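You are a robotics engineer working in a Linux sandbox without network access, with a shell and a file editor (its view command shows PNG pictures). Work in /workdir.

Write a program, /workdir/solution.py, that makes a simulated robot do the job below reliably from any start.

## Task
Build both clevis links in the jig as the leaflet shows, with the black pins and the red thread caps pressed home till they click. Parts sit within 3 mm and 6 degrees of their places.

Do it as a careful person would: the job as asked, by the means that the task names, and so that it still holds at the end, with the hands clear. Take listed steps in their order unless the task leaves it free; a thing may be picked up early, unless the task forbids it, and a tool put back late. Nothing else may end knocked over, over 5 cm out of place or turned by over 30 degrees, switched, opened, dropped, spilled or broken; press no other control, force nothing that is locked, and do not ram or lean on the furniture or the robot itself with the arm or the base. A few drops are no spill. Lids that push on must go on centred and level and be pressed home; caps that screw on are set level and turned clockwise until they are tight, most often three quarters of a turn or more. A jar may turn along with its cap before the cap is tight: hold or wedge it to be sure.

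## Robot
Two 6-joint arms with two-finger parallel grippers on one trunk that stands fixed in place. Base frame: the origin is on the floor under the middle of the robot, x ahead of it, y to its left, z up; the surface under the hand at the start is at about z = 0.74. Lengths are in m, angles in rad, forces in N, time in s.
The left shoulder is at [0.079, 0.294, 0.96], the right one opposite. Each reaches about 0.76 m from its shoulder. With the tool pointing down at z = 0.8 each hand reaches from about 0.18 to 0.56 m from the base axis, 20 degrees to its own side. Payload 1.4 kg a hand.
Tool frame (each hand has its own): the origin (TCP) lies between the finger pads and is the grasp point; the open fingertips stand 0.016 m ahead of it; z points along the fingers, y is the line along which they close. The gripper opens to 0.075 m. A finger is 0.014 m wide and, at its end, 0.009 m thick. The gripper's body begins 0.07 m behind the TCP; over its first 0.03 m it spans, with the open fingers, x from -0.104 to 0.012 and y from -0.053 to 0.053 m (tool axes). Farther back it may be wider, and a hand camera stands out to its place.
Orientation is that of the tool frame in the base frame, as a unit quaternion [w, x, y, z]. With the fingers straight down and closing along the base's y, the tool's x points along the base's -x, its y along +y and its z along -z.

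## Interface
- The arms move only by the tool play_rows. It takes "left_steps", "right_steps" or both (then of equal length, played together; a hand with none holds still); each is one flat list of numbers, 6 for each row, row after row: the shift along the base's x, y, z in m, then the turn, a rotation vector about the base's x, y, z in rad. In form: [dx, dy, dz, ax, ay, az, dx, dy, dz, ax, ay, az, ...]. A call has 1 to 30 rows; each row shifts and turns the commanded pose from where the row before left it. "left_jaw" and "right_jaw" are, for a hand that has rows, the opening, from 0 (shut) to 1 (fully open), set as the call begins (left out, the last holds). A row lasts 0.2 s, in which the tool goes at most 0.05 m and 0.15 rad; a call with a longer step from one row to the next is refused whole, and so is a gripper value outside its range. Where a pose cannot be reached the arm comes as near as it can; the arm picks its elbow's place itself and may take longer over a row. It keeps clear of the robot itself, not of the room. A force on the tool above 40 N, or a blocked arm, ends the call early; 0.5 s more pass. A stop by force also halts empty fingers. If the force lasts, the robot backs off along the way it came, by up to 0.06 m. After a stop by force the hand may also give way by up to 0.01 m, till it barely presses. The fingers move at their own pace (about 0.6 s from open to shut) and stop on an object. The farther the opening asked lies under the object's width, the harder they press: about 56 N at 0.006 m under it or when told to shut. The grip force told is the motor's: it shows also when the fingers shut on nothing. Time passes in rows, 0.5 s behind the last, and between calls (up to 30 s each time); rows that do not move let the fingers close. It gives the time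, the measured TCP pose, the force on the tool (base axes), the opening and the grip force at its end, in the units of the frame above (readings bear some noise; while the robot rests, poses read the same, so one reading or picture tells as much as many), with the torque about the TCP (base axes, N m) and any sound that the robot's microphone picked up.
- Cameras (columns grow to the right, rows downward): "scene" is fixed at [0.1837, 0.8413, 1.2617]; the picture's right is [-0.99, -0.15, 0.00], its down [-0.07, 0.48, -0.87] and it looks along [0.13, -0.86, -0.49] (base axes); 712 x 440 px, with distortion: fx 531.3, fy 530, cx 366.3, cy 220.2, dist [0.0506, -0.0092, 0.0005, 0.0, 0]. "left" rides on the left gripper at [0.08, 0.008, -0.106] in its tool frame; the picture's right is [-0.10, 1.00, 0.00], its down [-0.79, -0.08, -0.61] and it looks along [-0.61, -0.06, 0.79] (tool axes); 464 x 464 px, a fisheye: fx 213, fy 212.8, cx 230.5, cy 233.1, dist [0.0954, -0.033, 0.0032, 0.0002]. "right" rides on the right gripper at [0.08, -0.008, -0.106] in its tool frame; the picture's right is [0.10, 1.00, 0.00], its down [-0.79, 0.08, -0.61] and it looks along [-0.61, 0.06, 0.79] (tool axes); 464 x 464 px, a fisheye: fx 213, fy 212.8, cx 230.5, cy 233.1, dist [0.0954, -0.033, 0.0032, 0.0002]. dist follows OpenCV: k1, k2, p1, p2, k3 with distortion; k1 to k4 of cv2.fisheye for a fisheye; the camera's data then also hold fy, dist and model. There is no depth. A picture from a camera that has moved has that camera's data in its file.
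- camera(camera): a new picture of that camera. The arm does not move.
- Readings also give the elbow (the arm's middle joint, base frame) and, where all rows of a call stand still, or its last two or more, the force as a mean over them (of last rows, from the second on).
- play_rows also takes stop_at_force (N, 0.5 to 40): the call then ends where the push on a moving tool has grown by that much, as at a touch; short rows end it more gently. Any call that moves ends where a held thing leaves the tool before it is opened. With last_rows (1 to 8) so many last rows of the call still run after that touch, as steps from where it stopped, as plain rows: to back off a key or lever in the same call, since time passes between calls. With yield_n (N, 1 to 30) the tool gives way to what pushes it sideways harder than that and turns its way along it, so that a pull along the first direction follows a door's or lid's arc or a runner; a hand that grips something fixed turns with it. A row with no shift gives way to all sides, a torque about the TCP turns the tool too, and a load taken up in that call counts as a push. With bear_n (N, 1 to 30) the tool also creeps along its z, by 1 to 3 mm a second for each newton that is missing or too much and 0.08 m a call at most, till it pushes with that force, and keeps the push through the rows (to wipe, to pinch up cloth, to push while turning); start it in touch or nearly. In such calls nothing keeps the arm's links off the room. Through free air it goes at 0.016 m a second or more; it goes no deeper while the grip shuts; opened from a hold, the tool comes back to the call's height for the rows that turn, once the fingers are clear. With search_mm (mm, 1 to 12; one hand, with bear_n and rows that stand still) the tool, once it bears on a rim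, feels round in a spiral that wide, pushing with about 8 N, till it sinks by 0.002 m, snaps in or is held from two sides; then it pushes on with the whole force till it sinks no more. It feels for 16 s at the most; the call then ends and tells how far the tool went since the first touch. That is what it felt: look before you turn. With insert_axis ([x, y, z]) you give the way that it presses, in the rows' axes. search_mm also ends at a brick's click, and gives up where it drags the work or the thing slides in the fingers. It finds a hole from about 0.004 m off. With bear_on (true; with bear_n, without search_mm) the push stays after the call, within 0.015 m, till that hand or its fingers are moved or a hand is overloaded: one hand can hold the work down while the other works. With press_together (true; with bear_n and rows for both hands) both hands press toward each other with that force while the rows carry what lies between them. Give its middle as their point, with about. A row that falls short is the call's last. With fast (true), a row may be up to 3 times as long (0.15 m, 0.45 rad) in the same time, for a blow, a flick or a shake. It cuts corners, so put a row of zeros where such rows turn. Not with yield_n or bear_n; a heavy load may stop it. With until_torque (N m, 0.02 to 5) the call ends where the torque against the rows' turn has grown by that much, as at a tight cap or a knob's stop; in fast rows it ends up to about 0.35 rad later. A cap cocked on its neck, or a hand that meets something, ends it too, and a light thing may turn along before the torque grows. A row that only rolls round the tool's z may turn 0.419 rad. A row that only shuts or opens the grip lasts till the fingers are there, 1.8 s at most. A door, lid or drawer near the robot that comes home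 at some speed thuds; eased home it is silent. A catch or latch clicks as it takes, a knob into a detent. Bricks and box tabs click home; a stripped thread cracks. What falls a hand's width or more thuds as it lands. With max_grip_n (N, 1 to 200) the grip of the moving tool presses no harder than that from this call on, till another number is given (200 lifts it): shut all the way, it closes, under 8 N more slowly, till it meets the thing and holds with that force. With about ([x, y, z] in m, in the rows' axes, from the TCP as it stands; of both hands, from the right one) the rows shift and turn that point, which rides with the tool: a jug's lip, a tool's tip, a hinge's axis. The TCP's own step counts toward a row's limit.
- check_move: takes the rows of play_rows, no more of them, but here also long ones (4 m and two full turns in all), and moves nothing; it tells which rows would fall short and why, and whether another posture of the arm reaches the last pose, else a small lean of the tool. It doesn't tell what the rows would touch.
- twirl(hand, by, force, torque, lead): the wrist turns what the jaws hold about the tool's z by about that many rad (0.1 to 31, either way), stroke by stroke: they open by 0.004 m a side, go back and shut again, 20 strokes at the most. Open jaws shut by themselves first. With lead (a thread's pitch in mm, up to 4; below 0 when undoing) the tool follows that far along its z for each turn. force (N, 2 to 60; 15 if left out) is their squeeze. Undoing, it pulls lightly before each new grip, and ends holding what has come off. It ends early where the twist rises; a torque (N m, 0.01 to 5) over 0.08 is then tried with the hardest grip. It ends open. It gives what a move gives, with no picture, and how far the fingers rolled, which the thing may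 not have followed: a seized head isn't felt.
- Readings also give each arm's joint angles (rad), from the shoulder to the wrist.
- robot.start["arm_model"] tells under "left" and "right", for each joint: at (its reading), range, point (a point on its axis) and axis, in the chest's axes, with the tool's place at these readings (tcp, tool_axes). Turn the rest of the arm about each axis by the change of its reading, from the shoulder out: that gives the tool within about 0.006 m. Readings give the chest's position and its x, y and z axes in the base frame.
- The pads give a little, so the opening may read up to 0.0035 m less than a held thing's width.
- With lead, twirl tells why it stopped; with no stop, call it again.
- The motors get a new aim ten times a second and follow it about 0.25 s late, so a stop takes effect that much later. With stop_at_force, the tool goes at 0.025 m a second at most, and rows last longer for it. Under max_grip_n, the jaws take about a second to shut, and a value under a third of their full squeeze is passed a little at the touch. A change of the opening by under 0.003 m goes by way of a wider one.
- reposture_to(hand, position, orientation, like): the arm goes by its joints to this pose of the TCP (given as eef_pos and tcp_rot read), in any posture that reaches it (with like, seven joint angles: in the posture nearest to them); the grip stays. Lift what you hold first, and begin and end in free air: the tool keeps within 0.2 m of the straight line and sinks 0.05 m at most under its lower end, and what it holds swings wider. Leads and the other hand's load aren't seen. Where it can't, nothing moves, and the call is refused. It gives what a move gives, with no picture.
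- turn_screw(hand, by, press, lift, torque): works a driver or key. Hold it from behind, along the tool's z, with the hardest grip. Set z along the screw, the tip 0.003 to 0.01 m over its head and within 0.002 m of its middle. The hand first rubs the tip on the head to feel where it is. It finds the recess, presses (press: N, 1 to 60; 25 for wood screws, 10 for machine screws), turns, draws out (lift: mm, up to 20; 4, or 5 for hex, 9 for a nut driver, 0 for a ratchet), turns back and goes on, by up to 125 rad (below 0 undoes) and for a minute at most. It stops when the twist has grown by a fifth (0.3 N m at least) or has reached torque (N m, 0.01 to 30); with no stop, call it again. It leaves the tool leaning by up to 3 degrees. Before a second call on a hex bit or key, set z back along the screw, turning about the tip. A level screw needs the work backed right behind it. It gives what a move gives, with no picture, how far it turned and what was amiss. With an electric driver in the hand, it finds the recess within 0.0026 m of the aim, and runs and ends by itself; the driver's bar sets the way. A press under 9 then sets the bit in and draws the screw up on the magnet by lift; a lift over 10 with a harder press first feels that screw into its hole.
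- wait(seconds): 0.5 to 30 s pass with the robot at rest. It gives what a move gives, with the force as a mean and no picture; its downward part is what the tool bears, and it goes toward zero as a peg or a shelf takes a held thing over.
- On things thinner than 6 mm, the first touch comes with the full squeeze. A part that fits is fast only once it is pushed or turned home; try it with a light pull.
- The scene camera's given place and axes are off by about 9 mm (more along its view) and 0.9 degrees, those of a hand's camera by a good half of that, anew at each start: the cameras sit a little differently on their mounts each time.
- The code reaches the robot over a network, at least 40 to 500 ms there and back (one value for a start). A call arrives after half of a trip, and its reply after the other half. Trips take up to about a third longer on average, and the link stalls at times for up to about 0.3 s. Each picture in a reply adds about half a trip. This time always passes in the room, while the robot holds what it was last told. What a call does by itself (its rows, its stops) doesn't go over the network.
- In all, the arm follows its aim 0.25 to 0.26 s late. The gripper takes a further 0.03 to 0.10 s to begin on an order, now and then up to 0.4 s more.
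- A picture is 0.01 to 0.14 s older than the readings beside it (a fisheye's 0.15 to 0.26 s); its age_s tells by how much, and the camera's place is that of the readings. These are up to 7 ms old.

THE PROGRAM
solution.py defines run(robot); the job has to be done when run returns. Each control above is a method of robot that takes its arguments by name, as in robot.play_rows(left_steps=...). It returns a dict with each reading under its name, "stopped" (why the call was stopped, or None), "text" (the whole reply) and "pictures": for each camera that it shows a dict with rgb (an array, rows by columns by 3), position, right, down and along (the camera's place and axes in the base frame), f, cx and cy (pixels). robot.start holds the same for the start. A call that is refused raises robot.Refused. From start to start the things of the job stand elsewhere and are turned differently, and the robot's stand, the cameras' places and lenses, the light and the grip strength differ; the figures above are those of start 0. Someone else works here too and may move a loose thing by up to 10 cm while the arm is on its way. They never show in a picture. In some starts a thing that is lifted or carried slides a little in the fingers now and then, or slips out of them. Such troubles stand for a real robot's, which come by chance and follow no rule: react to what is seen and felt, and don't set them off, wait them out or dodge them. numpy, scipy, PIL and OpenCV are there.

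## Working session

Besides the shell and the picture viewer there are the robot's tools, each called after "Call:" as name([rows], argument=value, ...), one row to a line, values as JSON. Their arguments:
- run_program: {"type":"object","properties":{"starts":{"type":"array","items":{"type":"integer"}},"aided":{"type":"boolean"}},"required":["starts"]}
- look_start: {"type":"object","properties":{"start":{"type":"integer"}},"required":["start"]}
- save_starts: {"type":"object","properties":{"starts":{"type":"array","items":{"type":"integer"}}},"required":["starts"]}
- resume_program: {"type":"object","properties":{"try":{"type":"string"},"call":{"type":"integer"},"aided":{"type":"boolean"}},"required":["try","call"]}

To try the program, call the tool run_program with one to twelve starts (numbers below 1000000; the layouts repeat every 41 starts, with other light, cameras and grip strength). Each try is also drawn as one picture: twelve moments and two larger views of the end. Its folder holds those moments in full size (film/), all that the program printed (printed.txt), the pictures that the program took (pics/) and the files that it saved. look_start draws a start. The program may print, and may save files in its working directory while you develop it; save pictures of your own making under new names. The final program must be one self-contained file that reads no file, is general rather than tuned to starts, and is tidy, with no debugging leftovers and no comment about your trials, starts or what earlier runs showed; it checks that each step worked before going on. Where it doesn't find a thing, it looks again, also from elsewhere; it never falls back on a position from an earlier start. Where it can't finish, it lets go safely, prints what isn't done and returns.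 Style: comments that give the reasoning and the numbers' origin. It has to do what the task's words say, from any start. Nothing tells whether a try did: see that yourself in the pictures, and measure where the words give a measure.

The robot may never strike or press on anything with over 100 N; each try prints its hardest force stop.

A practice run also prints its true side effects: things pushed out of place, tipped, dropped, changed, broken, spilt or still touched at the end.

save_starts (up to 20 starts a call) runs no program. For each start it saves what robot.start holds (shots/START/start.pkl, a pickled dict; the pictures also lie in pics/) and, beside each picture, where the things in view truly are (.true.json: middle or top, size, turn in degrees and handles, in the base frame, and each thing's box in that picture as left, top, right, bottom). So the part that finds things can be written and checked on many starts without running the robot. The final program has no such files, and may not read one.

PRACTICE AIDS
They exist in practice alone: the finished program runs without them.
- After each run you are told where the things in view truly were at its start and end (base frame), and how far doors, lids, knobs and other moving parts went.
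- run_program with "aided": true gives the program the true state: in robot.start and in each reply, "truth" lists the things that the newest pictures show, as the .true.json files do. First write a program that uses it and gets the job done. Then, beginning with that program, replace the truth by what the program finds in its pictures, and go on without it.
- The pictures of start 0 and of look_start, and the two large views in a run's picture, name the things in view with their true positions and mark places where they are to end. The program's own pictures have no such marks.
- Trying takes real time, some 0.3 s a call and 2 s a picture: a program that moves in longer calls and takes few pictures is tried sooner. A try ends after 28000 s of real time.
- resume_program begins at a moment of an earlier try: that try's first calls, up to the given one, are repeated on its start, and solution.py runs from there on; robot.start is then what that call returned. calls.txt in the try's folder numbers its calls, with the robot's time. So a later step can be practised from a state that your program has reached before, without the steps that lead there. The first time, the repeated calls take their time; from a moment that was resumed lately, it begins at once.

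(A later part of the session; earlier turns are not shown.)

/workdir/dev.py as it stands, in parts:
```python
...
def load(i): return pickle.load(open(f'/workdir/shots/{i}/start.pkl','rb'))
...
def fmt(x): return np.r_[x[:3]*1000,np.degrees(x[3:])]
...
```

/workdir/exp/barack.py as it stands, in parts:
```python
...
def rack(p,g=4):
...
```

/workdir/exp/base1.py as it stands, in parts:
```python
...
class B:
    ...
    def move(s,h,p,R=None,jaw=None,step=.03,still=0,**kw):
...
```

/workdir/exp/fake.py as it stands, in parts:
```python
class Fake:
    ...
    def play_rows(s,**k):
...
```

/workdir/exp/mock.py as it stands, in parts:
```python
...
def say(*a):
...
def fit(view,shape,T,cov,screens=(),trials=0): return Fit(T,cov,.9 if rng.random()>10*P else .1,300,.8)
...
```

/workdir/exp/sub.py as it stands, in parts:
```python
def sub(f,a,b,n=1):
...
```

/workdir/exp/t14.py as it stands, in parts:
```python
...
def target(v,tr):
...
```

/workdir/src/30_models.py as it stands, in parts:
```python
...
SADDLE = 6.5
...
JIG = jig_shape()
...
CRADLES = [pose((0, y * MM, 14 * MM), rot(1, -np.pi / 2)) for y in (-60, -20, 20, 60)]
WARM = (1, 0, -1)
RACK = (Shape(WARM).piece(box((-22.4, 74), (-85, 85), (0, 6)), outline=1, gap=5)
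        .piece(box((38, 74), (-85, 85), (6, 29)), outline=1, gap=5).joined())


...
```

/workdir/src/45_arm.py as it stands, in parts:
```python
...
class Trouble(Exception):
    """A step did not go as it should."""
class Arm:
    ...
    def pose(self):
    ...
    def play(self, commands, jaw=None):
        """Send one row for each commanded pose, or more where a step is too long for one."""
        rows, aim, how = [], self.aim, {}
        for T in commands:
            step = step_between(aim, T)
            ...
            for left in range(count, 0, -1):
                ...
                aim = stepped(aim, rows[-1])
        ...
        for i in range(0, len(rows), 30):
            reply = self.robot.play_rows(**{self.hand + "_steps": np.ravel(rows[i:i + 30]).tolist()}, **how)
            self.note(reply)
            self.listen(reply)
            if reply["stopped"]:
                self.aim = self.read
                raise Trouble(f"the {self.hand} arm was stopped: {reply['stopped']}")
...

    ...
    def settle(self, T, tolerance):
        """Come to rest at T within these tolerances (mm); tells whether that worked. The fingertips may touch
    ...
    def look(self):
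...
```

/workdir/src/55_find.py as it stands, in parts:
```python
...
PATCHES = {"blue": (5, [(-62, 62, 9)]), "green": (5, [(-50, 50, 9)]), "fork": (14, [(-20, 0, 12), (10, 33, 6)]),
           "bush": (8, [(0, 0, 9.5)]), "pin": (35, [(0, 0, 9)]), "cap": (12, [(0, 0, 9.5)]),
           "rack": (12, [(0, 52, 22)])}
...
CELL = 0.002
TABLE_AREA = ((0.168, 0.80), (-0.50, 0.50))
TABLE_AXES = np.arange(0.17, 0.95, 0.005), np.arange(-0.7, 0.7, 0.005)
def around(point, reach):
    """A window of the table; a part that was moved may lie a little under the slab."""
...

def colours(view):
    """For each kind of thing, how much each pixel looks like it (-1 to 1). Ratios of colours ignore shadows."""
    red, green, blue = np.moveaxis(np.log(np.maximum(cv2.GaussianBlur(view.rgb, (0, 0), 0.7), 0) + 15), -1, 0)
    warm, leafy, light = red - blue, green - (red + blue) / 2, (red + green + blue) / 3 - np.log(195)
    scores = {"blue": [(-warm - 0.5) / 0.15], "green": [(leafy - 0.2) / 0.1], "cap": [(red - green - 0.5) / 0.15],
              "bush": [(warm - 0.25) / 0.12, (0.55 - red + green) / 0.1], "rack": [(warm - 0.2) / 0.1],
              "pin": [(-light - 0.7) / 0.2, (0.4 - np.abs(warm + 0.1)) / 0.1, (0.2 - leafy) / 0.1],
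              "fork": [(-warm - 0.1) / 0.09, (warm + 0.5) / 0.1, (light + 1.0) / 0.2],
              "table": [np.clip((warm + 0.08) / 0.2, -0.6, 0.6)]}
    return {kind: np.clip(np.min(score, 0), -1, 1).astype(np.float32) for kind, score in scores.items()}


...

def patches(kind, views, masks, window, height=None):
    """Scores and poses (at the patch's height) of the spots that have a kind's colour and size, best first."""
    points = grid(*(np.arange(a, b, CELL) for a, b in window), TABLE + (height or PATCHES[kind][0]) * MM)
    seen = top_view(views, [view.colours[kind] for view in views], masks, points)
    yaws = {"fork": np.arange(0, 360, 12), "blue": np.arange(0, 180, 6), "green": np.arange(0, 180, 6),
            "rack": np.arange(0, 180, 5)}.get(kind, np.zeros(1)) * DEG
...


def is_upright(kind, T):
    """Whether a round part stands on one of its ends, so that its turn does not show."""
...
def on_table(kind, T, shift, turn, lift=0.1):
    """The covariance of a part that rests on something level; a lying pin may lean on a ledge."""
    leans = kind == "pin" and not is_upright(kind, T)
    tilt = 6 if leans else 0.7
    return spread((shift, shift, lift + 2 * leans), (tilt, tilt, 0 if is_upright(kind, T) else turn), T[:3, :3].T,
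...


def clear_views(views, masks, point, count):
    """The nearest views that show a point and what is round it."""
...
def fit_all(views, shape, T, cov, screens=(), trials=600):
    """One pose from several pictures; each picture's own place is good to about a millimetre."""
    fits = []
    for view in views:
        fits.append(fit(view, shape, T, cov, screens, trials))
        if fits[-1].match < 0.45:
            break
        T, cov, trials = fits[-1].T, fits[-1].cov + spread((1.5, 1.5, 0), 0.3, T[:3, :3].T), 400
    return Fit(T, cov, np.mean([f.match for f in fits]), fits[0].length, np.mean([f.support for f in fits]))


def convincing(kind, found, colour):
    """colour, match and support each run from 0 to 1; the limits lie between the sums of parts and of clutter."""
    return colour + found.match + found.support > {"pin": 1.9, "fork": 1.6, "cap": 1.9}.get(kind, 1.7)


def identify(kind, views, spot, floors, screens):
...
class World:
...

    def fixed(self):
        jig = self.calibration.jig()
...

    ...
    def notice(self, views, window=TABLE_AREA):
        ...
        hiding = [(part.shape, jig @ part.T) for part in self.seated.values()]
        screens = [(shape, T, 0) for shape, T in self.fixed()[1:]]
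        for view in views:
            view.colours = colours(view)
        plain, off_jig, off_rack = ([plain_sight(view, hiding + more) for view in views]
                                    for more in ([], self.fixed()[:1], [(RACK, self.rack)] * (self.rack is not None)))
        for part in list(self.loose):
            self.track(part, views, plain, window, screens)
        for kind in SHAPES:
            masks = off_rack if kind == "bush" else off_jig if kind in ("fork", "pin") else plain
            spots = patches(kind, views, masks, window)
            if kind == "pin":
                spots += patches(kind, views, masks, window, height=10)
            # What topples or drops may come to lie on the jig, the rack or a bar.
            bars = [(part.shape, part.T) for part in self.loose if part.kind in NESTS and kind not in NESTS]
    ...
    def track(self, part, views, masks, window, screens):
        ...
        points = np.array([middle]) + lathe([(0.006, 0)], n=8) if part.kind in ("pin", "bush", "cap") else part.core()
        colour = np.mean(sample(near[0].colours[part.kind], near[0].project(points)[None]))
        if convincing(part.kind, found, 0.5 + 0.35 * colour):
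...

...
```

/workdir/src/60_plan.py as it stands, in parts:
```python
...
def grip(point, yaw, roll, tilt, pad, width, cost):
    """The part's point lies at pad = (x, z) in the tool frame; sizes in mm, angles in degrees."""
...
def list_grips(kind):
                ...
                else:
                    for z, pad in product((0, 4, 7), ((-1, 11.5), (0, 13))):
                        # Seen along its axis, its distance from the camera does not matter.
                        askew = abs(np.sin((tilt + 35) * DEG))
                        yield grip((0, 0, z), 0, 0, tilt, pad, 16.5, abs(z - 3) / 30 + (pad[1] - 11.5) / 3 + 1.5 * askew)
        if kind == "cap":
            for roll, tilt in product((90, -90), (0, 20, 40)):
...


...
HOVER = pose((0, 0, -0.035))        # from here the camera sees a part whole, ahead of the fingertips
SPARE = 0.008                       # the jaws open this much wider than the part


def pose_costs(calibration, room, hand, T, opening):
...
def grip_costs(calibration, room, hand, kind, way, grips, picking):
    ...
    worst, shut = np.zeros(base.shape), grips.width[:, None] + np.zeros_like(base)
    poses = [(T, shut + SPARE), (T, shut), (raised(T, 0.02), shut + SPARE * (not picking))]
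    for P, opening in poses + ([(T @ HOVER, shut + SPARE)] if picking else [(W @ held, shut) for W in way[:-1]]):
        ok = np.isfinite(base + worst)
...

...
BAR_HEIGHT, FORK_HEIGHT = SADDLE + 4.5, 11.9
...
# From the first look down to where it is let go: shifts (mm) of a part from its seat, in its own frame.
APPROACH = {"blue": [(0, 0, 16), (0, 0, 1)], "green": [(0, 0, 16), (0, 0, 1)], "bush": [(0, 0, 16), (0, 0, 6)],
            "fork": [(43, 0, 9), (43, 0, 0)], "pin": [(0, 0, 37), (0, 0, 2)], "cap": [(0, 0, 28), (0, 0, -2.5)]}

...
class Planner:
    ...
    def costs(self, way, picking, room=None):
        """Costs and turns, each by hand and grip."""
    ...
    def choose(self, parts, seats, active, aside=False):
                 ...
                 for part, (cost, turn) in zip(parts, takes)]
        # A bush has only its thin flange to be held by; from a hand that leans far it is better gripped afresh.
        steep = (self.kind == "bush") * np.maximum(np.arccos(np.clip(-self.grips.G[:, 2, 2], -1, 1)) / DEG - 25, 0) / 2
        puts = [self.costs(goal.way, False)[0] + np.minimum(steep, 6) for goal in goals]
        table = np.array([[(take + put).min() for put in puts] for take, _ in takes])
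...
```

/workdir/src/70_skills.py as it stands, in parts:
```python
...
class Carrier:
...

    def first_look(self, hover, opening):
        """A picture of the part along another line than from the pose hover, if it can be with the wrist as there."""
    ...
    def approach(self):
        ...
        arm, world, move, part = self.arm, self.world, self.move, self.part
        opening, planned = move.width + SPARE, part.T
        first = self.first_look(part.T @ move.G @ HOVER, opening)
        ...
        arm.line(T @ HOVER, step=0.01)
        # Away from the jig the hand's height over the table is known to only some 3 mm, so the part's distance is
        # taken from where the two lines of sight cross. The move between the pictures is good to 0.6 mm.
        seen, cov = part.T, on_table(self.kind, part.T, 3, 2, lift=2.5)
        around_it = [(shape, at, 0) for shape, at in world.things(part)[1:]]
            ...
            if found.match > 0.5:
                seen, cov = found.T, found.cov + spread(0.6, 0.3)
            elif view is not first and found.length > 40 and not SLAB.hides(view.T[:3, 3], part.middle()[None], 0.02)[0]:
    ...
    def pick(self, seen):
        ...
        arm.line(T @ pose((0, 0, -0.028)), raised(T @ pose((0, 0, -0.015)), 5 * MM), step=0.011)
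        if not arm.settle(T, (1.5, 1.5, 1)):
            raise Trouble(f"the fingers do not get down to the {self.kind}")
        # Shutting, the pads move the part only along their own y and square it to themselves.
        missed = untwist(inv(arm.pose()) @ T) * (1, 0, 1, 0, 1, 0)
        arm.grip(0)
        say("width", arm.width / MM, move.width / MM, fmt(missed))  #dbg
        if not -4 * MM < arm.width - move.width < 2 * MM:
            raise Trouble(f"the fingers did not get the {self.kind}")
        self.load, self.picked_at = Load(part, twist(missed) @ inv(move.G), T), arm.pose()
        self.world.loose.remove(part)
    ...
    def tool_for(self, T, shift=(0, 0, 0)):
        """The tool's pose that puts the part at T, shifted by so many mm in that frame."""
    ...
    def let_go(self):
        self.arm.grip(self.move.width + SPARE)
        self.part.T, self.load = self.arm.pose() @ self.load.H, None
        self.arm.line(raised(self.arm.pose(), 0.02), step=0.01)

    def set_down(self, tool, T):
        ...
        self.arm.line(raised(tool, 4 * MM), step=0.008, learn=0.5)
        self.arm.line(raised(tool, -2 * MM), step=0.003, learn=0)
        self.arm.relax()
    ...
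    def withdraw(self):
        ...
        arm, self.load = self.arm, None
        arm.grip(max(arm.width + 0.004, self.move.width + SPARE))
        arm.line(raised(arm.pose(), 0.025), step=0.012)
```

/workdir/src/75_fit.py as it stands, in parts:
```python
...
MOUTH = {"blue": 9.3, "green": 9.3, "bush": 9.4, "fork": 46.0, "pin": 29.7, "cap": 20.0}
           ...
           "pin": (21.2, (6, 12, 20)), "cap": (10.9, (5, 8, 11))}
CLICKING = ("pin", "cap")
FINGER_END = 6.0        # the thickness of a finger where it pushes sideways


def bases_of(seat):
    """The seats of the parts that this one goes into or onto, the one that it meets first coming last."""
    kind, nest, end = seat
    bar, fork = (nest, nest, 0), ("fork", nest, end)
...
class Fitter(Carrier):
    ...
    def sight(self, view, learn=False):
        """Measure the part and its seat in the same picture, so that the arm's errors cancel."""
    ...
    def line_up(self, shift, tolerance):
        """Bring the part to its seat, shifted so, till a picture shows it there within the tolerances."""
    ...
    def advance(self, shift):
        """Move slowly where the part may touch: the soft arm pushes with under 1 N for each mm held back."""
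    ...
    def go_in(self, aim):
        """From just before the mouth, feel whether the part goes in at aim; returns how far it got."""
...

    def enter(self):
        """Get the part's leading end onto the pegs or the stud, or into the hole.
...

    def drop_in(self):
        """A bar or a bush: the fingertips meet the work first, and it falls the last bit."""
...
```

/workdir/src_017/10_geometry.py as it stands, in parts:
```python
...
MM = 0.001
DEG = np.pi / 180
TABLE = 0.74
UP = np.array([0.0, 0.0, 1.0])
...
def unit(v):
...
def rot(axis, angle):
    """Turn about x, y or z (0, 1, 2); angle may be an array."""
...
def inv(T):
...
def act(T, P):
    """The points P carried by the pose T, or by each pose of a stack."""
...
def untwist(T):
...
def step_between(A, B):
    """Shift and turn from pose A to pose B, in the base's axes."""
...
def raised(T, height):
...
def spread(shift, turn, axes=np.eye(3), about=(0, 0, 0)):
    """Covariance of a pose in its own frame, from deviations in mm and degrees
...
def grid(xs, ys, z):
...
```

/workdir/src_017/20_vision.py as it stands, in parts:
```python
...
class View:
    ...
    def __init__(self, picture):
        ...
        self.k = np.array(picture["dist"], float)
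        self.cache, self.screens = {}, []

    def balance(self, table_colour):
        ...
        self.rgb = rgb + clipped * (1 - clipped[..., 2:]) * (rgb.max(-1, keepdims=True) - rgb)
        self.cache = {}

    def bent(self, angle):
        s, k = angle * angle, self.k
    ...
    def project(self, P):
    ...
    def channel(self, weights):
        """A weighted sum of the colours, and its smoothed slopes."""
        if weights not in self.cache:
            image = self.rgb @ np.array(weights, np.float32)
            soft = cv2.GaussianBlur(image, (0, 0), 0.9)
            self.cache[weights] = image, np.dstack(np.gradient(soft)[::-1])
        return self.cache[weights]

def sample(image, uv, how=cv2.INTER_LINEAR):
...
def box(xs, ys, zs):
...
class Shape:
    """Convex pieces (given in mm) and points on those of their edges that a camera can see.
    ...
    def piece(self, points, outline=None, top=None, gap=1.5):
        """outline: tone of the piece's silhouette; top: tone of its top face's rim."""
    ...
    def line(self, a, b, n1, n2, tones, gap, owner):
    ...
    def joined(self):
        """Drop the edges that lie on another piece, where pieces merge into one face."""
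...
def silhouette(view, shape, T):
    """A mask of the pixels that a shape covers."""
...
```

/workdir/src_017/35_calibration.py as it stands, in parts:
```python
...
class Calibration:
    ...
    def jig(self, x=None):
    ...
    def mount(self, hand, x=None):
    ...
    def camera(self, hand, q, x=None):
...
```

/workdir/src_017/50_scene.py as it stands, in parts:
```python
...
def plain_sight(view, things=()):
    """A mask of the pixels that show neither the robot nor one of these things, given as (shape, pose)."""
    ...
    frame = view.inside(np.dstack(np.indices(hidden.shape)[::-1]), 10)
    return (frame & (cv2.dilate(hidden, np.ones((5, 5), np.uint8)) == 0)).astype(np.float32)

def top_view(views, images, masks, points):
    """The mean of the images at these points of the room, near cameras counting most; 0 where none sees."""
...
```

View /workdir/v/a.png

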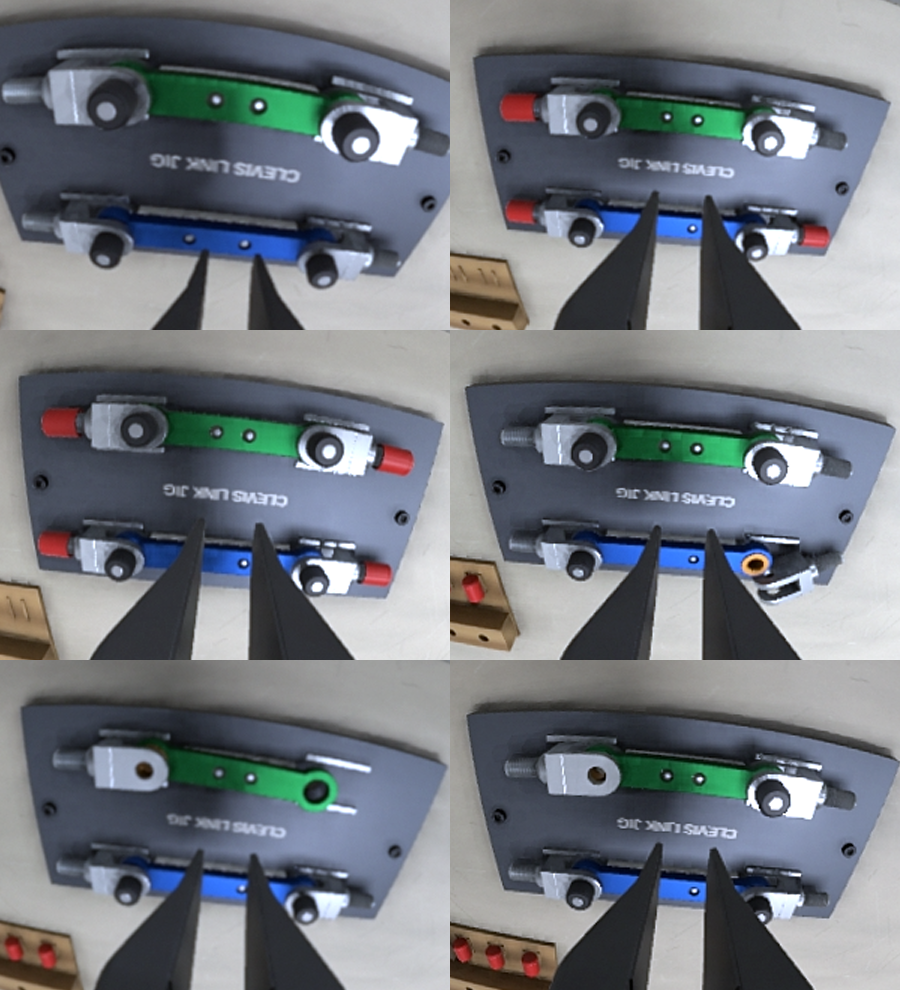

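```bash
cd /workdir; export OMP_NUM_THREADS=1; rm -rf src_018; cp -r src src_018; cat exp/sub.py; cat > /tmp/ed.py <<'E'
exec(open('/workdir/exp/sub.py').read())
# memory
sub('src/20_vision.py','''        self.cache, self.screens = {}, []''','''        self.last_channel, self.screens = (None,), []''')
sub('src/20_vision.py','''        self.cache = {}

    def bent''','''        self.last_channel = (None,)

    def bent''')
sub('src/20_vision.py','''        if weights not in self.cache:
            image = self.rgb @ np.array(weights, np.float32)
            soft = cv2.GaussianBlur(image, (0, 0), 0.9)
            self.cache[weights] = image, np.dstack(np.gradient(soft)[::-1])
        return self.cache[weights]''','''        if weights != self.last_channel[0]:
            image = self.rgb @ np.array(weights, np.float32)
            soft = cv2.GaussianBlur(image, (0, 0), 0.9)
            self.last_channel = weights, image, np.dstack(np.gradient(soft)[::-1])
        return self.last_channel[1:]''')
sub('src/50_scene.py','''    return (frame & (cv2.dilate(hidden, np.ones((5, 5), np.uint8)) == 0)).astype(np.float32)''','''    return np.uint8(frame & (cv2.dilate(hidden, np.ones((5, 5), np.uint8)) == 0))''')
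sub('src/55_find.py','''def colours(view):
    """For each kind of thing, how much each pixel looks like it (-1 to 1). Ratios of colours ignore shadows."""
    red, green, blue = np.moveaxis(np.log(np.maximum(cv2.GaussianBlur(view.rgb, (0, 0), 0.7), 0) + 15), -1, 0)
    warm, leafy, light = red - blue, green - (red + blue) / 2, (red + green + blue) / 3 - np.log(195)
    scores = {"blue": [(-warm - 0.5) / 0.15], "green": [(leafy - 0.2) / 0.1], "cap": [(red - green - 0.5) / 0.15],
              "bush": [(warm - 0.25) / 0.12, (0.55 - red + green) / 0.1], "rack": [(warm - 0.2) / 0.1],
              "pin": [(-light - 0.7) / 0.2, (0.4 - np.abs(warm + 0.1)) / 0.1, (0.2 - leafy) / 0.1],
              "fork": [(-warm - 0.1) / 0.09, (warm + 0.5) / 0.1, (light + 1.0) / 0.2],
              "table": [np.clip((warm + 0.08) / 0.2, -0.6, 0.6)]}
    return {kind: np.clip(np.min(score, 0), -1, 1).astype(np.float32) for kind, score in scores.items()}
''','''def likeness(view, kind, jig):
    """How much each pixel looks like a kind of thing (-1 to 1). Ratios of colours ignore shadows."""
    red, green, blue = np.moveaxis(np.log(np.maximum(cv2.GaussianBlur(view.rgb, (0, 0), 0.7), 0) + 15), -1, 0)
    warm, leafy, light = red - blue, green - (red + blue) / 2, (red + green + blue) / 3 - np.float32(np.log(195))
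    tests = {"blue": [(-warm - 0.5) / 0.15], "green": [(leafy - 0.2) / 0.1], "cap": [(red - green - 0.5) / 0.15],
             "bush": [(warm - 0.25) / 0.12, (0.55 - red + green) / 0.1], "rack": [(warm - 0.2) / 0.1],
             "pin": [(-light - 0.7) / 0.2, (0.4 - np.abs(warm + 0.1)) / 0.1, (0.2 - leafy) / 0.1],
             "fork": [(-warm - 0.1) / 0.09, (warm + 0.5) / 0.1, (light + 1.0) / 0.2],
             "table": [np.clip((warm + 0.08) / 0.2, -0.6, 0.6)]}[kind]
    if kind in ("fork", "pin"):
        # The jig's plate is about as blue as a fork and as dark as a pin; there they show by being lighter and darker.
        plate = silhouette(view, JIG, jig)
        inner = cv2.erode(plate, np.ones((7, 7), np.uint8)) > 0
        if inner.any():
            ground = np.uint8(np.clip(80 * np.where(inner, light, np.median(light[inner])) + 210, 0, 255))
            lighter = light - (cv2.medianBlur(ground, 51) - 210.0) / 80
            contrast = (lighter - 0.25) / 0.1 if kind == "fork" else (-lighter - 0.25) / 0.1
            rim = cv2.dilate(plate, np.ones((7, 7), np.uint8)) > 0
            tests[0] = np.where(inner, contrast, np.where(rim, np.minimum(tests[0], contrast), tests[0]))
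    return np.clip(np.min(tests, 0), -1, 1).astype(np.float32)
''')
sub('src/55_find.py','''def patches(kind, views, masks, window, height=None):
    """Scores and poses (at the patch's height) of the spots that have a kind's colour and size, best first."""
    points = grid(*(np.arange(a, b, CELL) for a, b in window), TABLE + (height or PATCHES[kind][0]) * MM)
    seen = top_view(views, [view.colours[kind] for view in views], masks, points)
''','''def patches(kind, views, masks, window, jig, height=None):
    """Scores and poses (at the patch's height) of the spots that have a kind's colour and size, best first."""
    points = grid(*(np.arange(a, b, CELL) for a, b in window), TABLE + (height or PATCHES[kind][0]) * MM)
    seen = top_view(views, (likeness(view, kind, jig) for view in views), masks, points)
''')
sub('src/55_find.py','''    """The covariance of a part that rests on something level; a lying pin may lean on a ledge."""
    leans = kind == "pin" and not is_upright(kind, T)
''','''    """The covariance of a part that rests on something level. A lying pin may lean on a ledge,
    and so may a fork that has fallen onto something."""
    leans = kind == "pin" and not is_upright(kind, T) or kind == "fork" and T[2, 3] > TABLE + 17 * MM
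''')
sub('src/55_find.py','''        for view in views:
            view.colours = colours(view)
        masks = [plain_sight(view, self.fixed()) for view in views]
        for _, spot in patches("rack", views, masks, TABLE_AREA)[:2]:
            near = clear_views(views, masks, spot[:3, 3], 3)
            turns = [raised(spot, TABLE - spot[2, 3]) @ turn for turn in (np.eye(4), pose((0.052, 0, 0), rot(2, np.pi)))]
            found = max((fit_all(near, RACK, T, spread((6, 6, 0.4), (0.3, 0.3, 3))) for T in turns), key=lambda f: f.support)
            if found.match > 0.7:
                self.rack = found.T
                break
        masks = [plain_sight(view, self.fixed()) for view in views]
        table = top_view(views, [view.colours["table"] for view in views], masks, grid(*TABLE_AXES, TABLE))
''','''        self.find_rack(views, [plain_sight(view, self.fixed()) for view in views], TABLE_AREA)
        table = top_view(views, (likeness(view, "table", None) for view in views),
                         (plain_sight(view, self.fixed()) for view in views), grid(*TABLE_AXES, TABLE))
''')
sub('src/55_find.py','''    def fixed(self):''','''    def find_rack(self, views, masks, window):
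        for _, spot in patches("rack", views, masks, window, None)[:2]:
            near = clear_views(views, masks, spot[:3, 3], 3)
            turns = [raised(spot, TABLE - spot[2, 3]) @ turn for turn in (np.eye(4), pose((0.052, 0, 0), rot(2, np.pi)))]
            fits = [fit_all(near, RACK, T, spread((6, 6, 0.4), (0.3, 0.3, 3))) for T in turns if near]
            found = max(fits, key=lambda found: found.support, default=None)
            if found and found.match > 0.7 and found.length > 200:
                self.rack = found.T
                return

    def track_rack(self, view, mask, window):
        """The rack is loose too, and may have been moved."""
        if self.rack is None or np.linalg.norm(self.rack[:2, 3] - np.mean(window, 1)) > 0.12:
            return
        found = fit(view, RACK, self.rack, spread((4, 4, 0.4), (0.3, 0.3, 1.5)))
        say("rack m%.2f l%d" % (found.match, found.length), fmt(step_between(self.rack, found.T)))  #dbg
        if found.match > 0.65 and found.length > 150:
            self.rack = found.T
        else:
            self.find_rack([view], [mask], around(self.rack[:3, 3], 0.25))

    def fixed(self):''')
sub('src/55_find.py','''        screens = [(shape, T, 0) for shape, T in self.fixed()[1:]]
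        for view in views:
            view.colours = colours(view)
        plain, off_jig, off_rack = ([plain_sight(view, hiding + more) for view in views]
                                    for more in ([], self.fixed()[:1], [(RACK, self.rack)] * (self.rack is not None)))
''','''        plain = [plain_sight(view, hiding) for view in views]
        if len(views) == 1:
            self.track_rack(views[0], plain[0], window)
        off_rack = [plain_sight(view, self.fixed()[1:]) for view in views]
        screens = [(shape, T, 0) for shape, T in self.fixed()[1:]]
''')
sub('src/55_find.py','''            masks = off_rack if kind == "bush" else off_jig if kind in ("fork", "pin") else plain
            spots = patches(kind, views, masks, window)
            if kind == "pin":
                spots += patches(kind, views, masks, window, height=10)
''','''            masks = off_rack if kind == "bush" else plain
            spots = patches(kind, views, masks, window, jig)
            if kind == "pin":
                spots += patches(kind, views, masks, window, jig, height=10)
''')
sub('src/55_find.py','''sample(near[0].colours[part.kind], near[0].project(points)[None]))''','''sample(likeness(near[0], part.kind, self.calibration.jig()), near[0].project(points)[None]))''')
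# rack ribs
sub('src/30_models.py','''RACK = (Shape(WARM).piece(box((-22.4, 74), (-85, 85), (0, 6)), outline=1, gap=5)
        .piece(box((38, 74), (-85, 85), (6, 29)), outline=1, gap=5).joined())
''','''

def rack_shape():
    shape = Shape(WARM).piece(box((-22.4, 74), (-85, 85), (0, 6)), outline=1, gap=5)
    shape.piece(box((38, 74), (-85, 85), (6, 29)), outline=1, gap=5).joined()
    # Each cap lies between two ribs, 3 mm high. Fingers that catch them lift the whole rack, so 1.5 mm are added.
    for cradle in CRADLES:
        shape.piece(box((-11, 11), cradle[1, 3] / MM + (-9.5, 9.5), (6, 10.5)))
    return shape


RACK = rack_shape()
''') if 0 else sub('src/30_models.py','''RACK = (Shape(WARM).piece(box((-22.4, 74), (-85, 85), (0, 6)), outline=1, gap=5)
        .piece(box((38, 74), (-85, 85), (6, 29)), outline=1, gap=5).joined())
''','''

def rack_shape():
    shape = Shape(WARM).piece(box((-22.4, 74), (-85, 85), (0, 6)), outline=1, gap=5)
    shape.piece(box((38, 74), (-85, 85), (6, 29)), outline=1, gap=5).joined()
    # Each cap lies between two ribs, 3 mm high. Fingers that catch them lift the whole rack, so 1.5 mm are added.
    for cradle, side in product(CRADLES, (1, -1)):
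        shape.piece(box((-11, 11), cradle[1, 3] / MM + side * np.array([8.3, 9.5]), (6, 10.5)))
    return shape


RACK = rack_shape()
''')
# grips
sub('src/60_plan.py','''                    for z, pad in product((0, 4, 7), ((-1, 11.5), (0, 13))):
                        # Seen along its axis, its distance from the camera does not matter.
                        askew = abs(np.sin((tilt + 35) * DEG))
                        yield grip((0, 0, z), 0, 0, tilt, pad, 16.5, abs(z - 3) / 30 + (pad[1] - 11.5) / 3 + 1.5 * askew)
''','''                    for z, pad in product((0, 4, 7), (11.8, 13, 14.3, 15.6)):
                        yield grip((0, 0, z), 0, 0, tilt, (0, pad), 16.5, abs(z - 3) / 30 + (pad - 11.8) / 3)
''')
sub('src/60_plan.py','''SPARE = 0.008                       # the jaws open this much wider than the part

''','''

def spare(kind, T):
    """How much wider than a part at T the jaws open; a pin that stands must not even be brushed."""
    return 0.016 if kind == "pin" and is_upright(kind, T) else 0.008

''')
sub('src/60_plan.py','''    poses = [(T, shut + SPARE), (T, shut), (raised(T, 0.02), shut + SPARE * (not picking))]
    for P, opening in poses + ([(T @ HOVER, shut + SPARE)] if picking else [(W @ held, shut) for W in way[:-1]]):''','''    wide = shut + spare(kind, way[-1])
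    poses = [(T, wide), (T, shut), (raised(T, 0.02), shut if picking else wide)]
    for P, opening in poses + ([(T @ HOVER, wide)] if picking else [(W @ held, shut) for W in way[:-1]]):''')
sub('src/60_plan.py','''"bush": [(0, 0, 16), (0, 0, 6)],
            "fork": [(43, 0, 9), (43, 0, 0)], "pin": [(0, 0, 37), (0, 0, 2)], "cap": [(0, 0, 28), (0, 0, -2.5)]}''','''"bush": [(-22, 0, 17), (0, 0, 6)],
            "fork": [(43, 0, 9), (43, 0, 0)], "pin": [(16, 0, 37), (0, 0, 2)], "cap": [(-3, 0, 27), (0, 0, 0)]}''')
sub('src/60_plan.py','''        # A bush has only its thin flange to be held by; from a hand that leans far it is better gripped afresh.
        steep = (self.kind == "bush") * np.maximum(np.arccos(np.clip(-self.grips.G[:, 2, 2], -1, 1)) / DEG - 25, 0) / 2
        puts = [self.costs(goal.way, False)[0] + np.minimum(steep, 6) for goal in goals]''','''        # From a hand that leans far, a bush and a pin are better gripped afresh: the one has only its thin flange
        # to be held by, and the other is seen from so low that its place over the hole hardly shows.
        tilt = np.arctan2(-self.grips.G[:, 2, 0], -self.grips.G[:, 2, 2]) / DEG
        steep = {"bush": np.abs(tilt), "pin": np.maximum(tilt, -tilt - 25)}.get(self.kind, 0)
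        puts = [self.costs(goal.way, False)[0] + np.clip((steep - 25) / 2, 0, 7) for goal in goals]''')
sub('src/70_skills.py','''        opening, planned = move.width + SPARE, part.T''','''        opening, planned = self.opening(part.T), part.T''')
sub('src/70_skills.py','''    def first_look(''','''    def opening(self, T):
        return self.move.width + spare(self.kind, T)

    def first_look(''')
sub('src/70_skills.py','''        # Away from the jig the hand's height over the table is known to only some 3 mm, so the part's distance is
        # taken from where the two lines of sight cross. The move between the pictures is good to 0.6 mm.
        seen, cov = part.T, on_table(self.kind, part.T, 3, 2, lift=2.5)''','''        # Away from the jig the hand's height over the table is known to only some 1.6 mm, so the part's distance is
        # also taken from where the two lines of sight cross. The move between the pictures is good to 1.2 mm.
        seen, cov = part.T, on_table(self.kind, part.T, 3, 2, lift=1.6)''')
sub('src/70_skills.py','''found.cov + spread(0.6, 0.3)''','''found.cov + spread(1.2, 0.3)''')
sub('src/70_skills.py','''        if not arm.settle(T, (1.5, 1.5, 1)):
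            raise Trouble(f"the fingers do not get down to the {self.kind}")
        # Shutting, the pads move the part only along their own y and square it to themselves.
        missed = untwist(inv(arm.pose()) @ T) * (1, 0, 1, 0, 1, 0)
        arm.grip(0)
        say("width", arm.width / MM, move.width / MM, fmt(missed))  #dbg
        if not -4 * MM < arm.width - move.width < 2 * MM:
            raise Trouble(f"the fingers did not get the {self.kind}")
''','''        # The pads give about a millimetre. A cap that reads wider has been caught together with the rack's ribs.
        widest = move.width + (0 if self.kind == "cap" else 2 * MM)
        for higher in (0, 2.5 * MM):
            if higher:
                arm.grip(self.opening(seen))
            if not arm.settle(raised(T, higher), (1.5, 1.5, 1)):
                raise Trouble(f"the fingers do not get down to the {self.kind}")
            # Shutting, the pads move the part only along their own y and square it to themselves.
            missed = untwist(inv(arm.pose()) @ T) * (1, 0, 1, 0, 1, 0)
            arm.grip(0)
            say("width", arm.width / MM, move.width / MM, fmt(missed))  #dbg
            if arm.width < widest:
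                break
        if not move.width - 4 * MM < arm.width < widest:
            raise Trouble(f"the fingers did not get the {self.kind}")
''')
sub('src/70_skills.py','''        self.arm.grip(self.move.width + SPARE)
        self.part.T, self.load = self.arm.pose() @ self.load.H, None
''','''        self.part.T, self.load = self.arm.pose() @ self.load.H, None
        self.arm.grip(self.opening(self.part.T))
''')
sub('src/70_skills.py','''raised(tool, -2 * MM), step=0.003, learn=0)''','''raised(tool, -3.5 * MM), step=0.003, learn=0)''')
sub('src/70_skills.py','''        arm.grip(max(arm.width + 0.004, self.move.width + SPARE))''','''        arm.grip(max(arm.width + 0.004, self.opening(self.part.T)))''')
# gauge + enter
sub('src/75_fit.py','''CLICKING = ("pin", "cap")
''','''CLICKING = ("pin", "cap")
# Where a round part can be stood on something firm and flat beside its mouth, from its seat, and how high
# over the plate that is: the bar where the saddle carries it, the fork's back, and the plate itself.
FOOTHOLDS = {"bush": ((-22, 0, 9.4), SADDLE + 9), "pin": ((16, 0, 29.7), 2 * FORK_HEIGHT), "cap": ((3.7, 0, 27), 0)}
# Aims for getting in, along the line of sight and across it; the arm's own aim scatters by some 0.7 mm.
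AIMS = ((0, 0), (0, 0), (-1, 0), (1, 0), (0, 0), (0, 0.9), (0, -0.9), (-2, 0), (2, 0), (0, 0))
''')
s=open('/workdir/src/75_fit.py').read()
a=s.index('    def enter(self):');b=s.index('    def drop_in(self):')
s=s[:a]+'''    def line_of_sight(self):
        """From the camera to the held part, in the tool's axes."""
        return unit(self.load.H[:3, 3] - self.world.calibration.mount(self.arm.hand)[:3, 3])

    def gauge(self):
        """A picture tells the held part's place well but for its distance from the camera. Stood on
        something, it has a known height, and that gives the distance."""
        shift, level = FOOTHOLDS[self.kind]
        rest = self.tool_for(self.target, shift)
        self.arm.line(raised(rest, 4 * MM), step=0.006, learn=0)
        self.arm.line(raised(rest, -4.5 * MM), step=0.003, learn=0)
        self.sight(self.arm.look())
        tool, ray = inv(self.jig) @ self.arm.pose(), self.line_of_sight()
        gap = act(tool @ self.load.H, np.vstack(self.part.shape.corners))[:, 2].min() - level * MM
        # The gap is measured to 0.45 mm, the distance was known to 2 mm: (0.45 / 2) ** 2 = 0.05.
        dip = -tool[2, :3] @ ray
        self.load.shift(ray * gap * dip / (dip ** 2 + 0.05))
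        say("GAUGE gap %.1f dip %.2f" % (gap / MM, dip), fmt(step_between(rest, self.arm.pose()))[:3])  #dbg
        self.arm.line(raised(self.arm.pose(), 4.5 * MM), step=0.004, learn=0)

    def enter(self):
        """Get the part's leading end onto the pegs or the stud, or into the hole; the chamfers catch it
        from about a millimetre off."""
        mouth = MOUTH[self.kind]
        for count, (along, across) in enumerate(AIMS):
            if count in (0, 4) and self.kind in FOOTHOLDS:
                self.gauge()
            ray = unit(self.target[:3, :3].T @ self.arm.pose()[:3, :3] @ self.line_of_sight() * (1, 1, 0))
            aim = along * ray + across * np.cross(ray, UP) + mouth * UP
            self.line_up(aim + 3.5 * UP, (0.8, 0.8, 2.5))
            at = self.go_in(aim)
            if at[2] < mouth - (10 if self.kind in CLICKING else 3):
                return
            say("BLOCKED", at, ray)  #dbg
            self.advance(at * (1, 1, 0) + (mouth + 4) * UP)
        raise Trouble(f"the {self.kind} does not go in")

'''+s[b:]
open('/workdir/src/75_fit.py','w').write(s)
E
python3 /tmp/ed.py; grep -n "SPARE\|colours\|\.cache" src/*.py dev.py exp/mock.py exp/t40.py exp/t22.py; cat exp/mock.py | head -80
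```

```text
def sub(f,a,b,n=1):
    f='/workdir/'+f;s=open(f).read();assert s.count(a)>=1,(f,a)
    if n==1: assert s.count(a)==1,(f,a,s.count(a))
    open(f,'w').write(s.replace(a,b))
src/20_vision.py:17:        """Scale the colours so that the table is a grey of 180, also where its red runs into the limit of 255."""
src/20_vision.py:54:        """A weighted sum of the colours, and its smoothed slopes."""
src/55_find.py:31:    """How much each pixel looks like a kind of thing (-1 to 1). Ratios of colours ignore shadows."""
dev.py:57:            w=View.__new__(View);w.__dict__.update(v.__dict__);w.rgb=v.rgb.astype(np.float32);w.cache={};place_view(C,w);W.append(w)
exec(open('/workdir/dev.py').read());exec(open('/workdir/exp/fake.py').read());exec(open('/workdir/exp/rec.py').read().split('REC=')[0])
st=int(sys.argv[1]);P=float(sys.argv[2]);rng=np.random.default_rng(st);CNT={}
def say(*a):
    CNT[a[0].split()[0]]=CNT.get(a[0].split()[0],0)+1
    if len(sys.argv)>3 and a[0] in('MOVE','PUSH','TROUBLE','NO MOVE','STUCK','TROUBLE again'): print(*a)
class F(Fake):
    def play_rows(s,**k):
        d=super().play_rows(**k);f=job.fitter
        for h in HANDS:
            if k.get(h+'_jaw')==0 and f and sys._getframe(3).f_code.co_name=='pick': s.w[h]=d[h+'_gripper_width']=f.move.width-.001
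        if sys._getframe(3).f_code.co_name=='press' and rng.random()<.5-4*P: d['heard']='snap'
        if rng.random()<P: d['stopped']='mock'
        return d
r=F(st);job=Job(r);W=pickle.load(open(f'/workdir/exp/world_{st}.pkl','rb')) if os.path.exists(f'/workdir/exp/world_{st}.pkl') else pickle.load(open('/workdir/exp/worlds.pkl','rb'))[st];W.hints={k:[] for k in SHAPES};S=job.station;S.world=W;S.calibration.__dict__.update(W.calibration.__dict__);W.calibration=S.calibration
W.loose=[Part(p.kind,p.T) for p in W.loose];TRUE=list(W.loose)
S.look_round=lambda:S.park()
def fit(view,shape,T,cov,screens=(),trials=0): return Fit(T,cov,.9 if rng.random()>10*P else .1,300,.8)
def notice(views,window=None):
    for p in TRUE:
        if p not in W.loose and p not in W.seated.values() and not(job.fitter.load and job.fitter.part is p): W.loose.append(p)
    for p in W.loose: p.seen_in=views[0]
W.notice=notice
t0=time.time();job.build();job.leave();print(st,'undone',job.undone(),'sim %.0f cpu %.0f'%(r.t,time.time()-t0),CNT)
```

```bash
cd /workdir; export OMP_NUM_THREADS=1; cat > /tmp/ed.py <<'E'
exec(open('/workdir/exp/sub.py').read())
sub('src/45_arm.py','''            reply = self.robot.play_rows(**{self.hand + "_steps": np.ravel(rows[i:i + 30]).tolist()}, **how)
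''','''            try:
                reply = self.robot.play_rows(**{self.hand + "_steps": np.ravel(rows[i:i + 30]).tolist()}, **how)
            except self.robot.Refused as refusal:
                raise Trouble(f"a move was refused: {refusal}") from refusal
''')
sub('dev.py','w.cache={};','w.last_channel=(None,);')
E
python3 /tmp/ed.py; cat exp/t22.py; cat exp/t40.py; ls exp/*.pkl; cat exp/fake.py | head -30
```

```text
import time;t0=time.time()
exec(open('/workdir/dev.py').read());print('load',time.time()-t0,{k:len(g.G) for k,g in GRIPS.items()})
def ypr(T):
    R=T[:3,:3];y=R[:,1];yaw=np.arctan2(-y[0],y[1]);M=rot(2,-yaw)@R;roll=np.arctan2(M[2,1],M[1,1]);M=rot(0,-roll)@M
    return '%d/%d/%d'%tuple(np.round(np.degrees([yaw,roll,np.arctan2(M[0,2],-M[2,2])])))
def dry(W,verbose=3.6):
    active='left';out=[];tot=0
    for kind in ('blue','green','bush','fork','pin','cap'):
        seats=[(kind,kind,0)] if kind in NESTS else [(kind,n,e) for n in NESTS for e in(1,-1)]
        for it in range(12):
            parts=[p for p in W.loose if p.kind==kind]
            if not seats or not parts: break
            m=Planner(W,kind).choose(parts,seats,active)
            if m is None: out.append(f'{kind} FAIL {[p.T[:3,3].round(2).tolist() for p in parts]} {seats}');break
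            active=m.hand;g=Grips([(m.G,m.width,0)]);c,t=grip_costs(W.calibration,W.room(m.part),m.hand,kind,m.place.way,g,False);T=m.place.way[-1]@TURNS[kind][t[0]]@m.G;tot+=1
            if m.cost>verbose: out.append(f'{kind}{m.goal.seat[1][0]}{m.goal.seat[2]:+d} {m.hand[0]} {m.cost:.1f} w{m.width*1e3:.0f} {m.part.T[0,3]:.2f},{m.part.T[1,3]:.2f} {ypr(m.part.T@m.G)}>{ypr(T)}'+('' if m.place.seat else ' via %.2f,%.2f,%.3f'%tuple(m.place.way[-1][:3,3])))
            if m.place.seat: W.loose.remove(m.part);m.part.T=seat_pose(*m.place.seat);W.seated[m.place.seat]=m.part;seats.remove(m.place.seat)
            else: m.part.T=m.place.way[-1]
    return tot,out
if __name__=='__main__':
  WW=pickle.load(open('/workdir/exp/worlds.pkl','rb'))
  for st in map(int,sys.argv[1:]):
    W=WW[st];t0=time.time();n,out=dry(W);print(st,'jig',W.calibration.x[48:50],n,'moves %.0fs'%(time.time()-t0));print(*['    '+o for o in out],sep='\n')
# rebuild the world from a run's survey pictures and compare with the truth; saves worlds for the planner
exec(open('/workdir/dev.py').read())
np.set_printoptions(precision=0)
for st in sys.argv[2:]:
    R=Run(int(sys.argv[1]),int(st));first=R.L['snap'][0]['call'];V=[R.view(c) for c in sorted(R.pics) if c<=first]
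    C=Calibration();ok=calibrate(C,V);W=World(C,V);W.notice(V)
    print(st,ok,len(W.loose),[(p.kind,p.T[:3,3]*1000,int(np.arccos(p.T[2,2])/DEG)) for p in W.loose if p.kind=='pin' and p.T[2,2]<.9])
    for p in W.loose: p.seen_in=None;p.shape=None
    pickle.dump(W,open(f'/workdir/exp/world_{st}.pkl','wb'))
exp/Ts.pkl
exp/Ts2.pkl
exp/Ts3.pkl
exp/Ts4.pkl
exp/cams17_12.pkl
exp/cams17_3.pkl
exp/data12.pkl
exp/depth17.pkl
exp/world_12.pkl
exp/world_16.pkl
exp/world_20.pkl
exp/worlds.pkl
class Fake:
    "ideal kinematic robot for dry runs"
    class Refused(Exception): pass
    def __init__(s,i):
        s.start=load(i);s.start['truth']=truth(i);s.T={h:toolT(s.start,h) for h in HANDS};s.w={h:.075 for h in HANDS};s.t=0;s.worst=9
    def play_rows(s,**k):
        for h in HANDS:
            if h+'_steps' in k:
                for r in np.reshape(k[h+'_steps'],(-1,6)):
                    assert np.linalg.norm(r[:3])<=.05 and np.linalg.norm(r[3:])<=.15
                    s.T[h]=stepped(s.T[h],r);s.t+=.2;s.worst=min(s.worst,inverse(h,s.T[h])[1])
                s.w[h]=k.get(h+'_jaw',s.w[h]/.075)*.075
        s.t+=.7;d=dict(text='',stopped=None)
        for h in HANDS: d.update({h+'_eef_pos':s.T[h][:3,3],h+'_tcp_rot':np.roll(Rotation.from_matrix(s.T[h][:3,:3]).as_quat(),1),h+'_gripper_width':s.w[h]})
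        return d
    def camera(s,camera): return dict(pictures=s.start['pictures'],truth=[])
```

```bash
cd /workdir; export OMP_NUM_THREADS=1; python3 - <<'E'
import json
d=json.load(open('/workdir/shots/11/pics/000_scene.true.json'));print(d.keys());
for t in d['things']: print({k:v for k,v in t.items() if k!='box'})
E
python3 -c "
import pickle
exec(open('/workdir/dev.py').read())
print(list(pickle.load(open('/workdir/exp/worlds.pkl','rb'))))"; grep -l "jig" exp/t[0-9]*.py | tr '\n' ' '
```

```text
dict_keys(['time_s', 'things'])
{'name': 'blue link bar', 'centre': [0.368, 0.163, 0.745], 'size': [0.146, 0.025, 0.009], 'yaw': -39.0, 'tilt': 0, 'foot_top_z': [0.74, 0.749]}
{'name': 'bronze bush', 'centre': [0.186, -0.116, 0.745], 'size': [0.02, 0.019, 0.011], 'yaw': 149.0, 'tilt': 0, 'foot_top_z': [0.74, 0.751]}
{'name': 'steel clevis fork', 'centre': [0.213, 0.294, 0.752], 'size': [0.024, 0.025, 0.07], 'yaw': 90.0, 'tilt': 90, 'foot_top_z': [0.74, 0.764]}
{'name': 'bronze bush', 'centre': [0.232, -0.335, 0.745], 'size': [0.02, 0.019, 0.011], 'yaw': 99.0, 'tilt': 0, 'foot_top_z': [0.74, 0.751]}
{'name': 'steel clevis fork', 'centre': [0.259, 0.269, 0.752], 'size': [0.024, 0.025, 0.07], 'yaw': 96.0, 'tilt': 90, 'foot_top_z': [0.74, 0.764]}
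{'name': 'green link bar', 'centre': [0.492, 0.096, 0.745], 'size': [0.122, 0.025, 0.009], 'yaw': -98.0, 'tilt': 0, 'foot_top_z': [0.74, 0.749]}
{'name': 'bronze bush', 'centre': [0.418, 0.008, 0.745], 'size': [0.02, 0.019, 0.011], 'yaw': -117.0, 'tilt': 0, 'foot_top_z': [0.74, 0.751]}
{'name': 'steel clevis fork', 'centre': [0.328, 0.289, 0.752], 'size': [0.024, 0.025, 0.07], 'yaw': 105.0, 'tilt': 90, 'foot_top_z': [0.74, 0.764]}
{'name': 'bronze bush', 'centre': [0.489, -0.33, 0.745], 'size': [0.02, 0.019, 0.011], 'yaw': -82.0, 'tilt': 0, 'foot_top_z': [0.74, 0.751]}
{'name': 'steel clevis fork', 'centre': [0.499, 0.23, 0.752], 'size': [0.024, 0.025, 0.07], 'yaw': 60.0, 'tilt': 90, 'foot_top_z': [0.74, 0.764]}
{'name': 'black lock pin', 'centre': [0.324, 0.078, 0.761], 'size': [0.018, 0.018, 0.043], 'yaw': 63.0, 'tilt': 0, 'foot_top_z': [0.74, 0.783]}
{'name': 'red thread cap', 'centre': [0.368, -0.095, 0.754], 'size': [0.017, 0.016, 0.022], 'yaw': -77.0, 'tilt': 89, 'foot_top_z': [0.746, 0.762]}
{'name': 'black lock pin', 'centre': [0.368, -0.012, 0.761], 'size': [0.018, 0.018, 0.043], 'yaw': -17.0, 'tilt': 0, 'foot_top_z': [0.74, 0.783]}
{'name': 'red thread cap', 'centre': [0.377, -0.134, 0.754], 'size': [0.017, 0.016, 0.022], 'yaw': -77.0, 'tilt': 89, 'foot_top_z': [0.746, 0.762]}
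{'name': 'black lock pin', 'centre': [0.365, 0.03, 0.761], 'size': [0.018, 0.018, 0.043], 'yaw': -96.0, 'tilt': 0, 'foot_top_z': [0.74, 0.783]}
{'name': 'red thread cap', 'centre': [0.386, -0.173, 0.754], 'size': [0.017, 0.016, 0.022], 'yaw': -77.0, 'tilt': 89, 'foot_top_z': [0.746, 0.762]}
[3, 4, 7, 8, 11, 12, 14, 16, 19, 20, 27, 28]
exp/t1.py exp/t10.py exp/t12.py exp/t13.py exp/t17.py exp/t18.py exp/t2.py exp/t22.py exp/t23.py exp/t26.py exp/t3.py exp/t31.py exp/t34.py exp/t35.py exp/t36.py exp/t38.py exp/t39.py exp/t4.py exp/t41.py 
```

```bash
cd /workdir; export OMP_NUM_THREADS=1; sed -i 's/W=WW\[st\];t0/W=WW[st];W.loose=[Part(p.kind,p.T) for p in W.loose];t0/' exp/t22.py; (timeout 550 python3 exp/t22.py 11 27 19 16 > /tmp/o1.txt 2>&1 &) ; timeout 550 python3 exp/t22.py 14 12 20 3 > /tmp/o2.txt 2>&1; sleep 20; cat /tmp/o1.txt /tmp/o2.txt
```

```text
load 3.6241297721862793 {'blue': 494, 'green': 487, 'bush': 48, 'fork': 726, 'pin': 67, 'cap': 414}
11 jig [0.23 0.05] 17 moves 67s
    greeng+0 r 6.6 w25 0.48,0.10 108/7/50>116/7/50
    cap FAIL [[0.38, -0.17, 0.76]] [('cap', 'green', -1)]
27 jig [0.25 0.1 ] 18 moves 11s

19 jig [ 0.39 -0.  ] 23 moves 136s
    pinb+1 l 5.5 w17 0.63,0.04 -40/0/38>30/0/38 via 0.38,0.22,0.761
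    pinb-1 l 5.7 w17 0.68,0.01 -20/0/50>-20/0/50 via 0.38,-0.22,0.761
    ping+1 r 5.4 w17 0.66,-0.05 30/0/44>30/0/44 via 0.38,0.22,0.761
    capb+1 r 6.4 w16 0.53,-0.28 -25/0/0>-90/0/0 via 0.38,-0.22,0.748
    capb+1 r 6.8 w16 0.54,-0.24 -25/0/0>-90/0/0 via 0.38,-0.22,0.748
16 jig [ 0.35 -0.  ] 18 moves 62s
    bushb+1 l 4.5 w20 0.61,0.03 -150/0/-30>50/0/-30
    capg+1 r 6.4 w16 0.50,-0.26 -2/0/0>-90/0/0 via 0.38,-0.22,0.748
load 3.96848201751709 {'blue': 494, 'green': 487, 'bush': 48, 'fork': 726, 'pin': 67, 'cap': 414}
14 jig [0.24 0.05] 17 moves 15s
    fork FAIL [[0.19, 0.31, 0.75]] [('fork', 'green', -1)]
12 jig [ 0.3  -0.05] 21 moves 111s
    pinb+1 r 5.7 w17 0.68,-0.20 50/0/50>80/0/50 via 0.42,0.00,0.761
    ping-1 r 5.4 w17 0.51,-0.35 4/0/-1>-60/0/8 via 0.43,0.00,0.748
    capb+1 l 5.1 w16 0.41,-0.23 -180/10/-30>90/0/-30
    capg+1 r 6.2 w16 0.41,-0.27 0/0/0>-90/0/0 via 0.34,-0.25,0.748
20 jig [0.39 0.05] 21 moves 125s
    greeng+0 l 4.0 w25 0.63,0.01 -65/6/38>-66/7/38
    capg+1 r 7.0 w22 0.54,-0.15 82/0/10>30/0/30 via 0.52,0.05,0.748
    capb+1 r 7.5 w22 0.55,-0.11 83/0/20>30/0/30 via 0.52,0.05,0.748
3 jig [0.39 0.05] 21 moves 69s
    pinb+1 r 6.0 w17 0.75,-0.23 20/0/55>20/0/55 via 0.38,0.24,0.761
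    capg+1 r 7.1 w16 0.49,-0.25 -2/0/0>-90/0/0 via 0.38,-0.22,0.748
```

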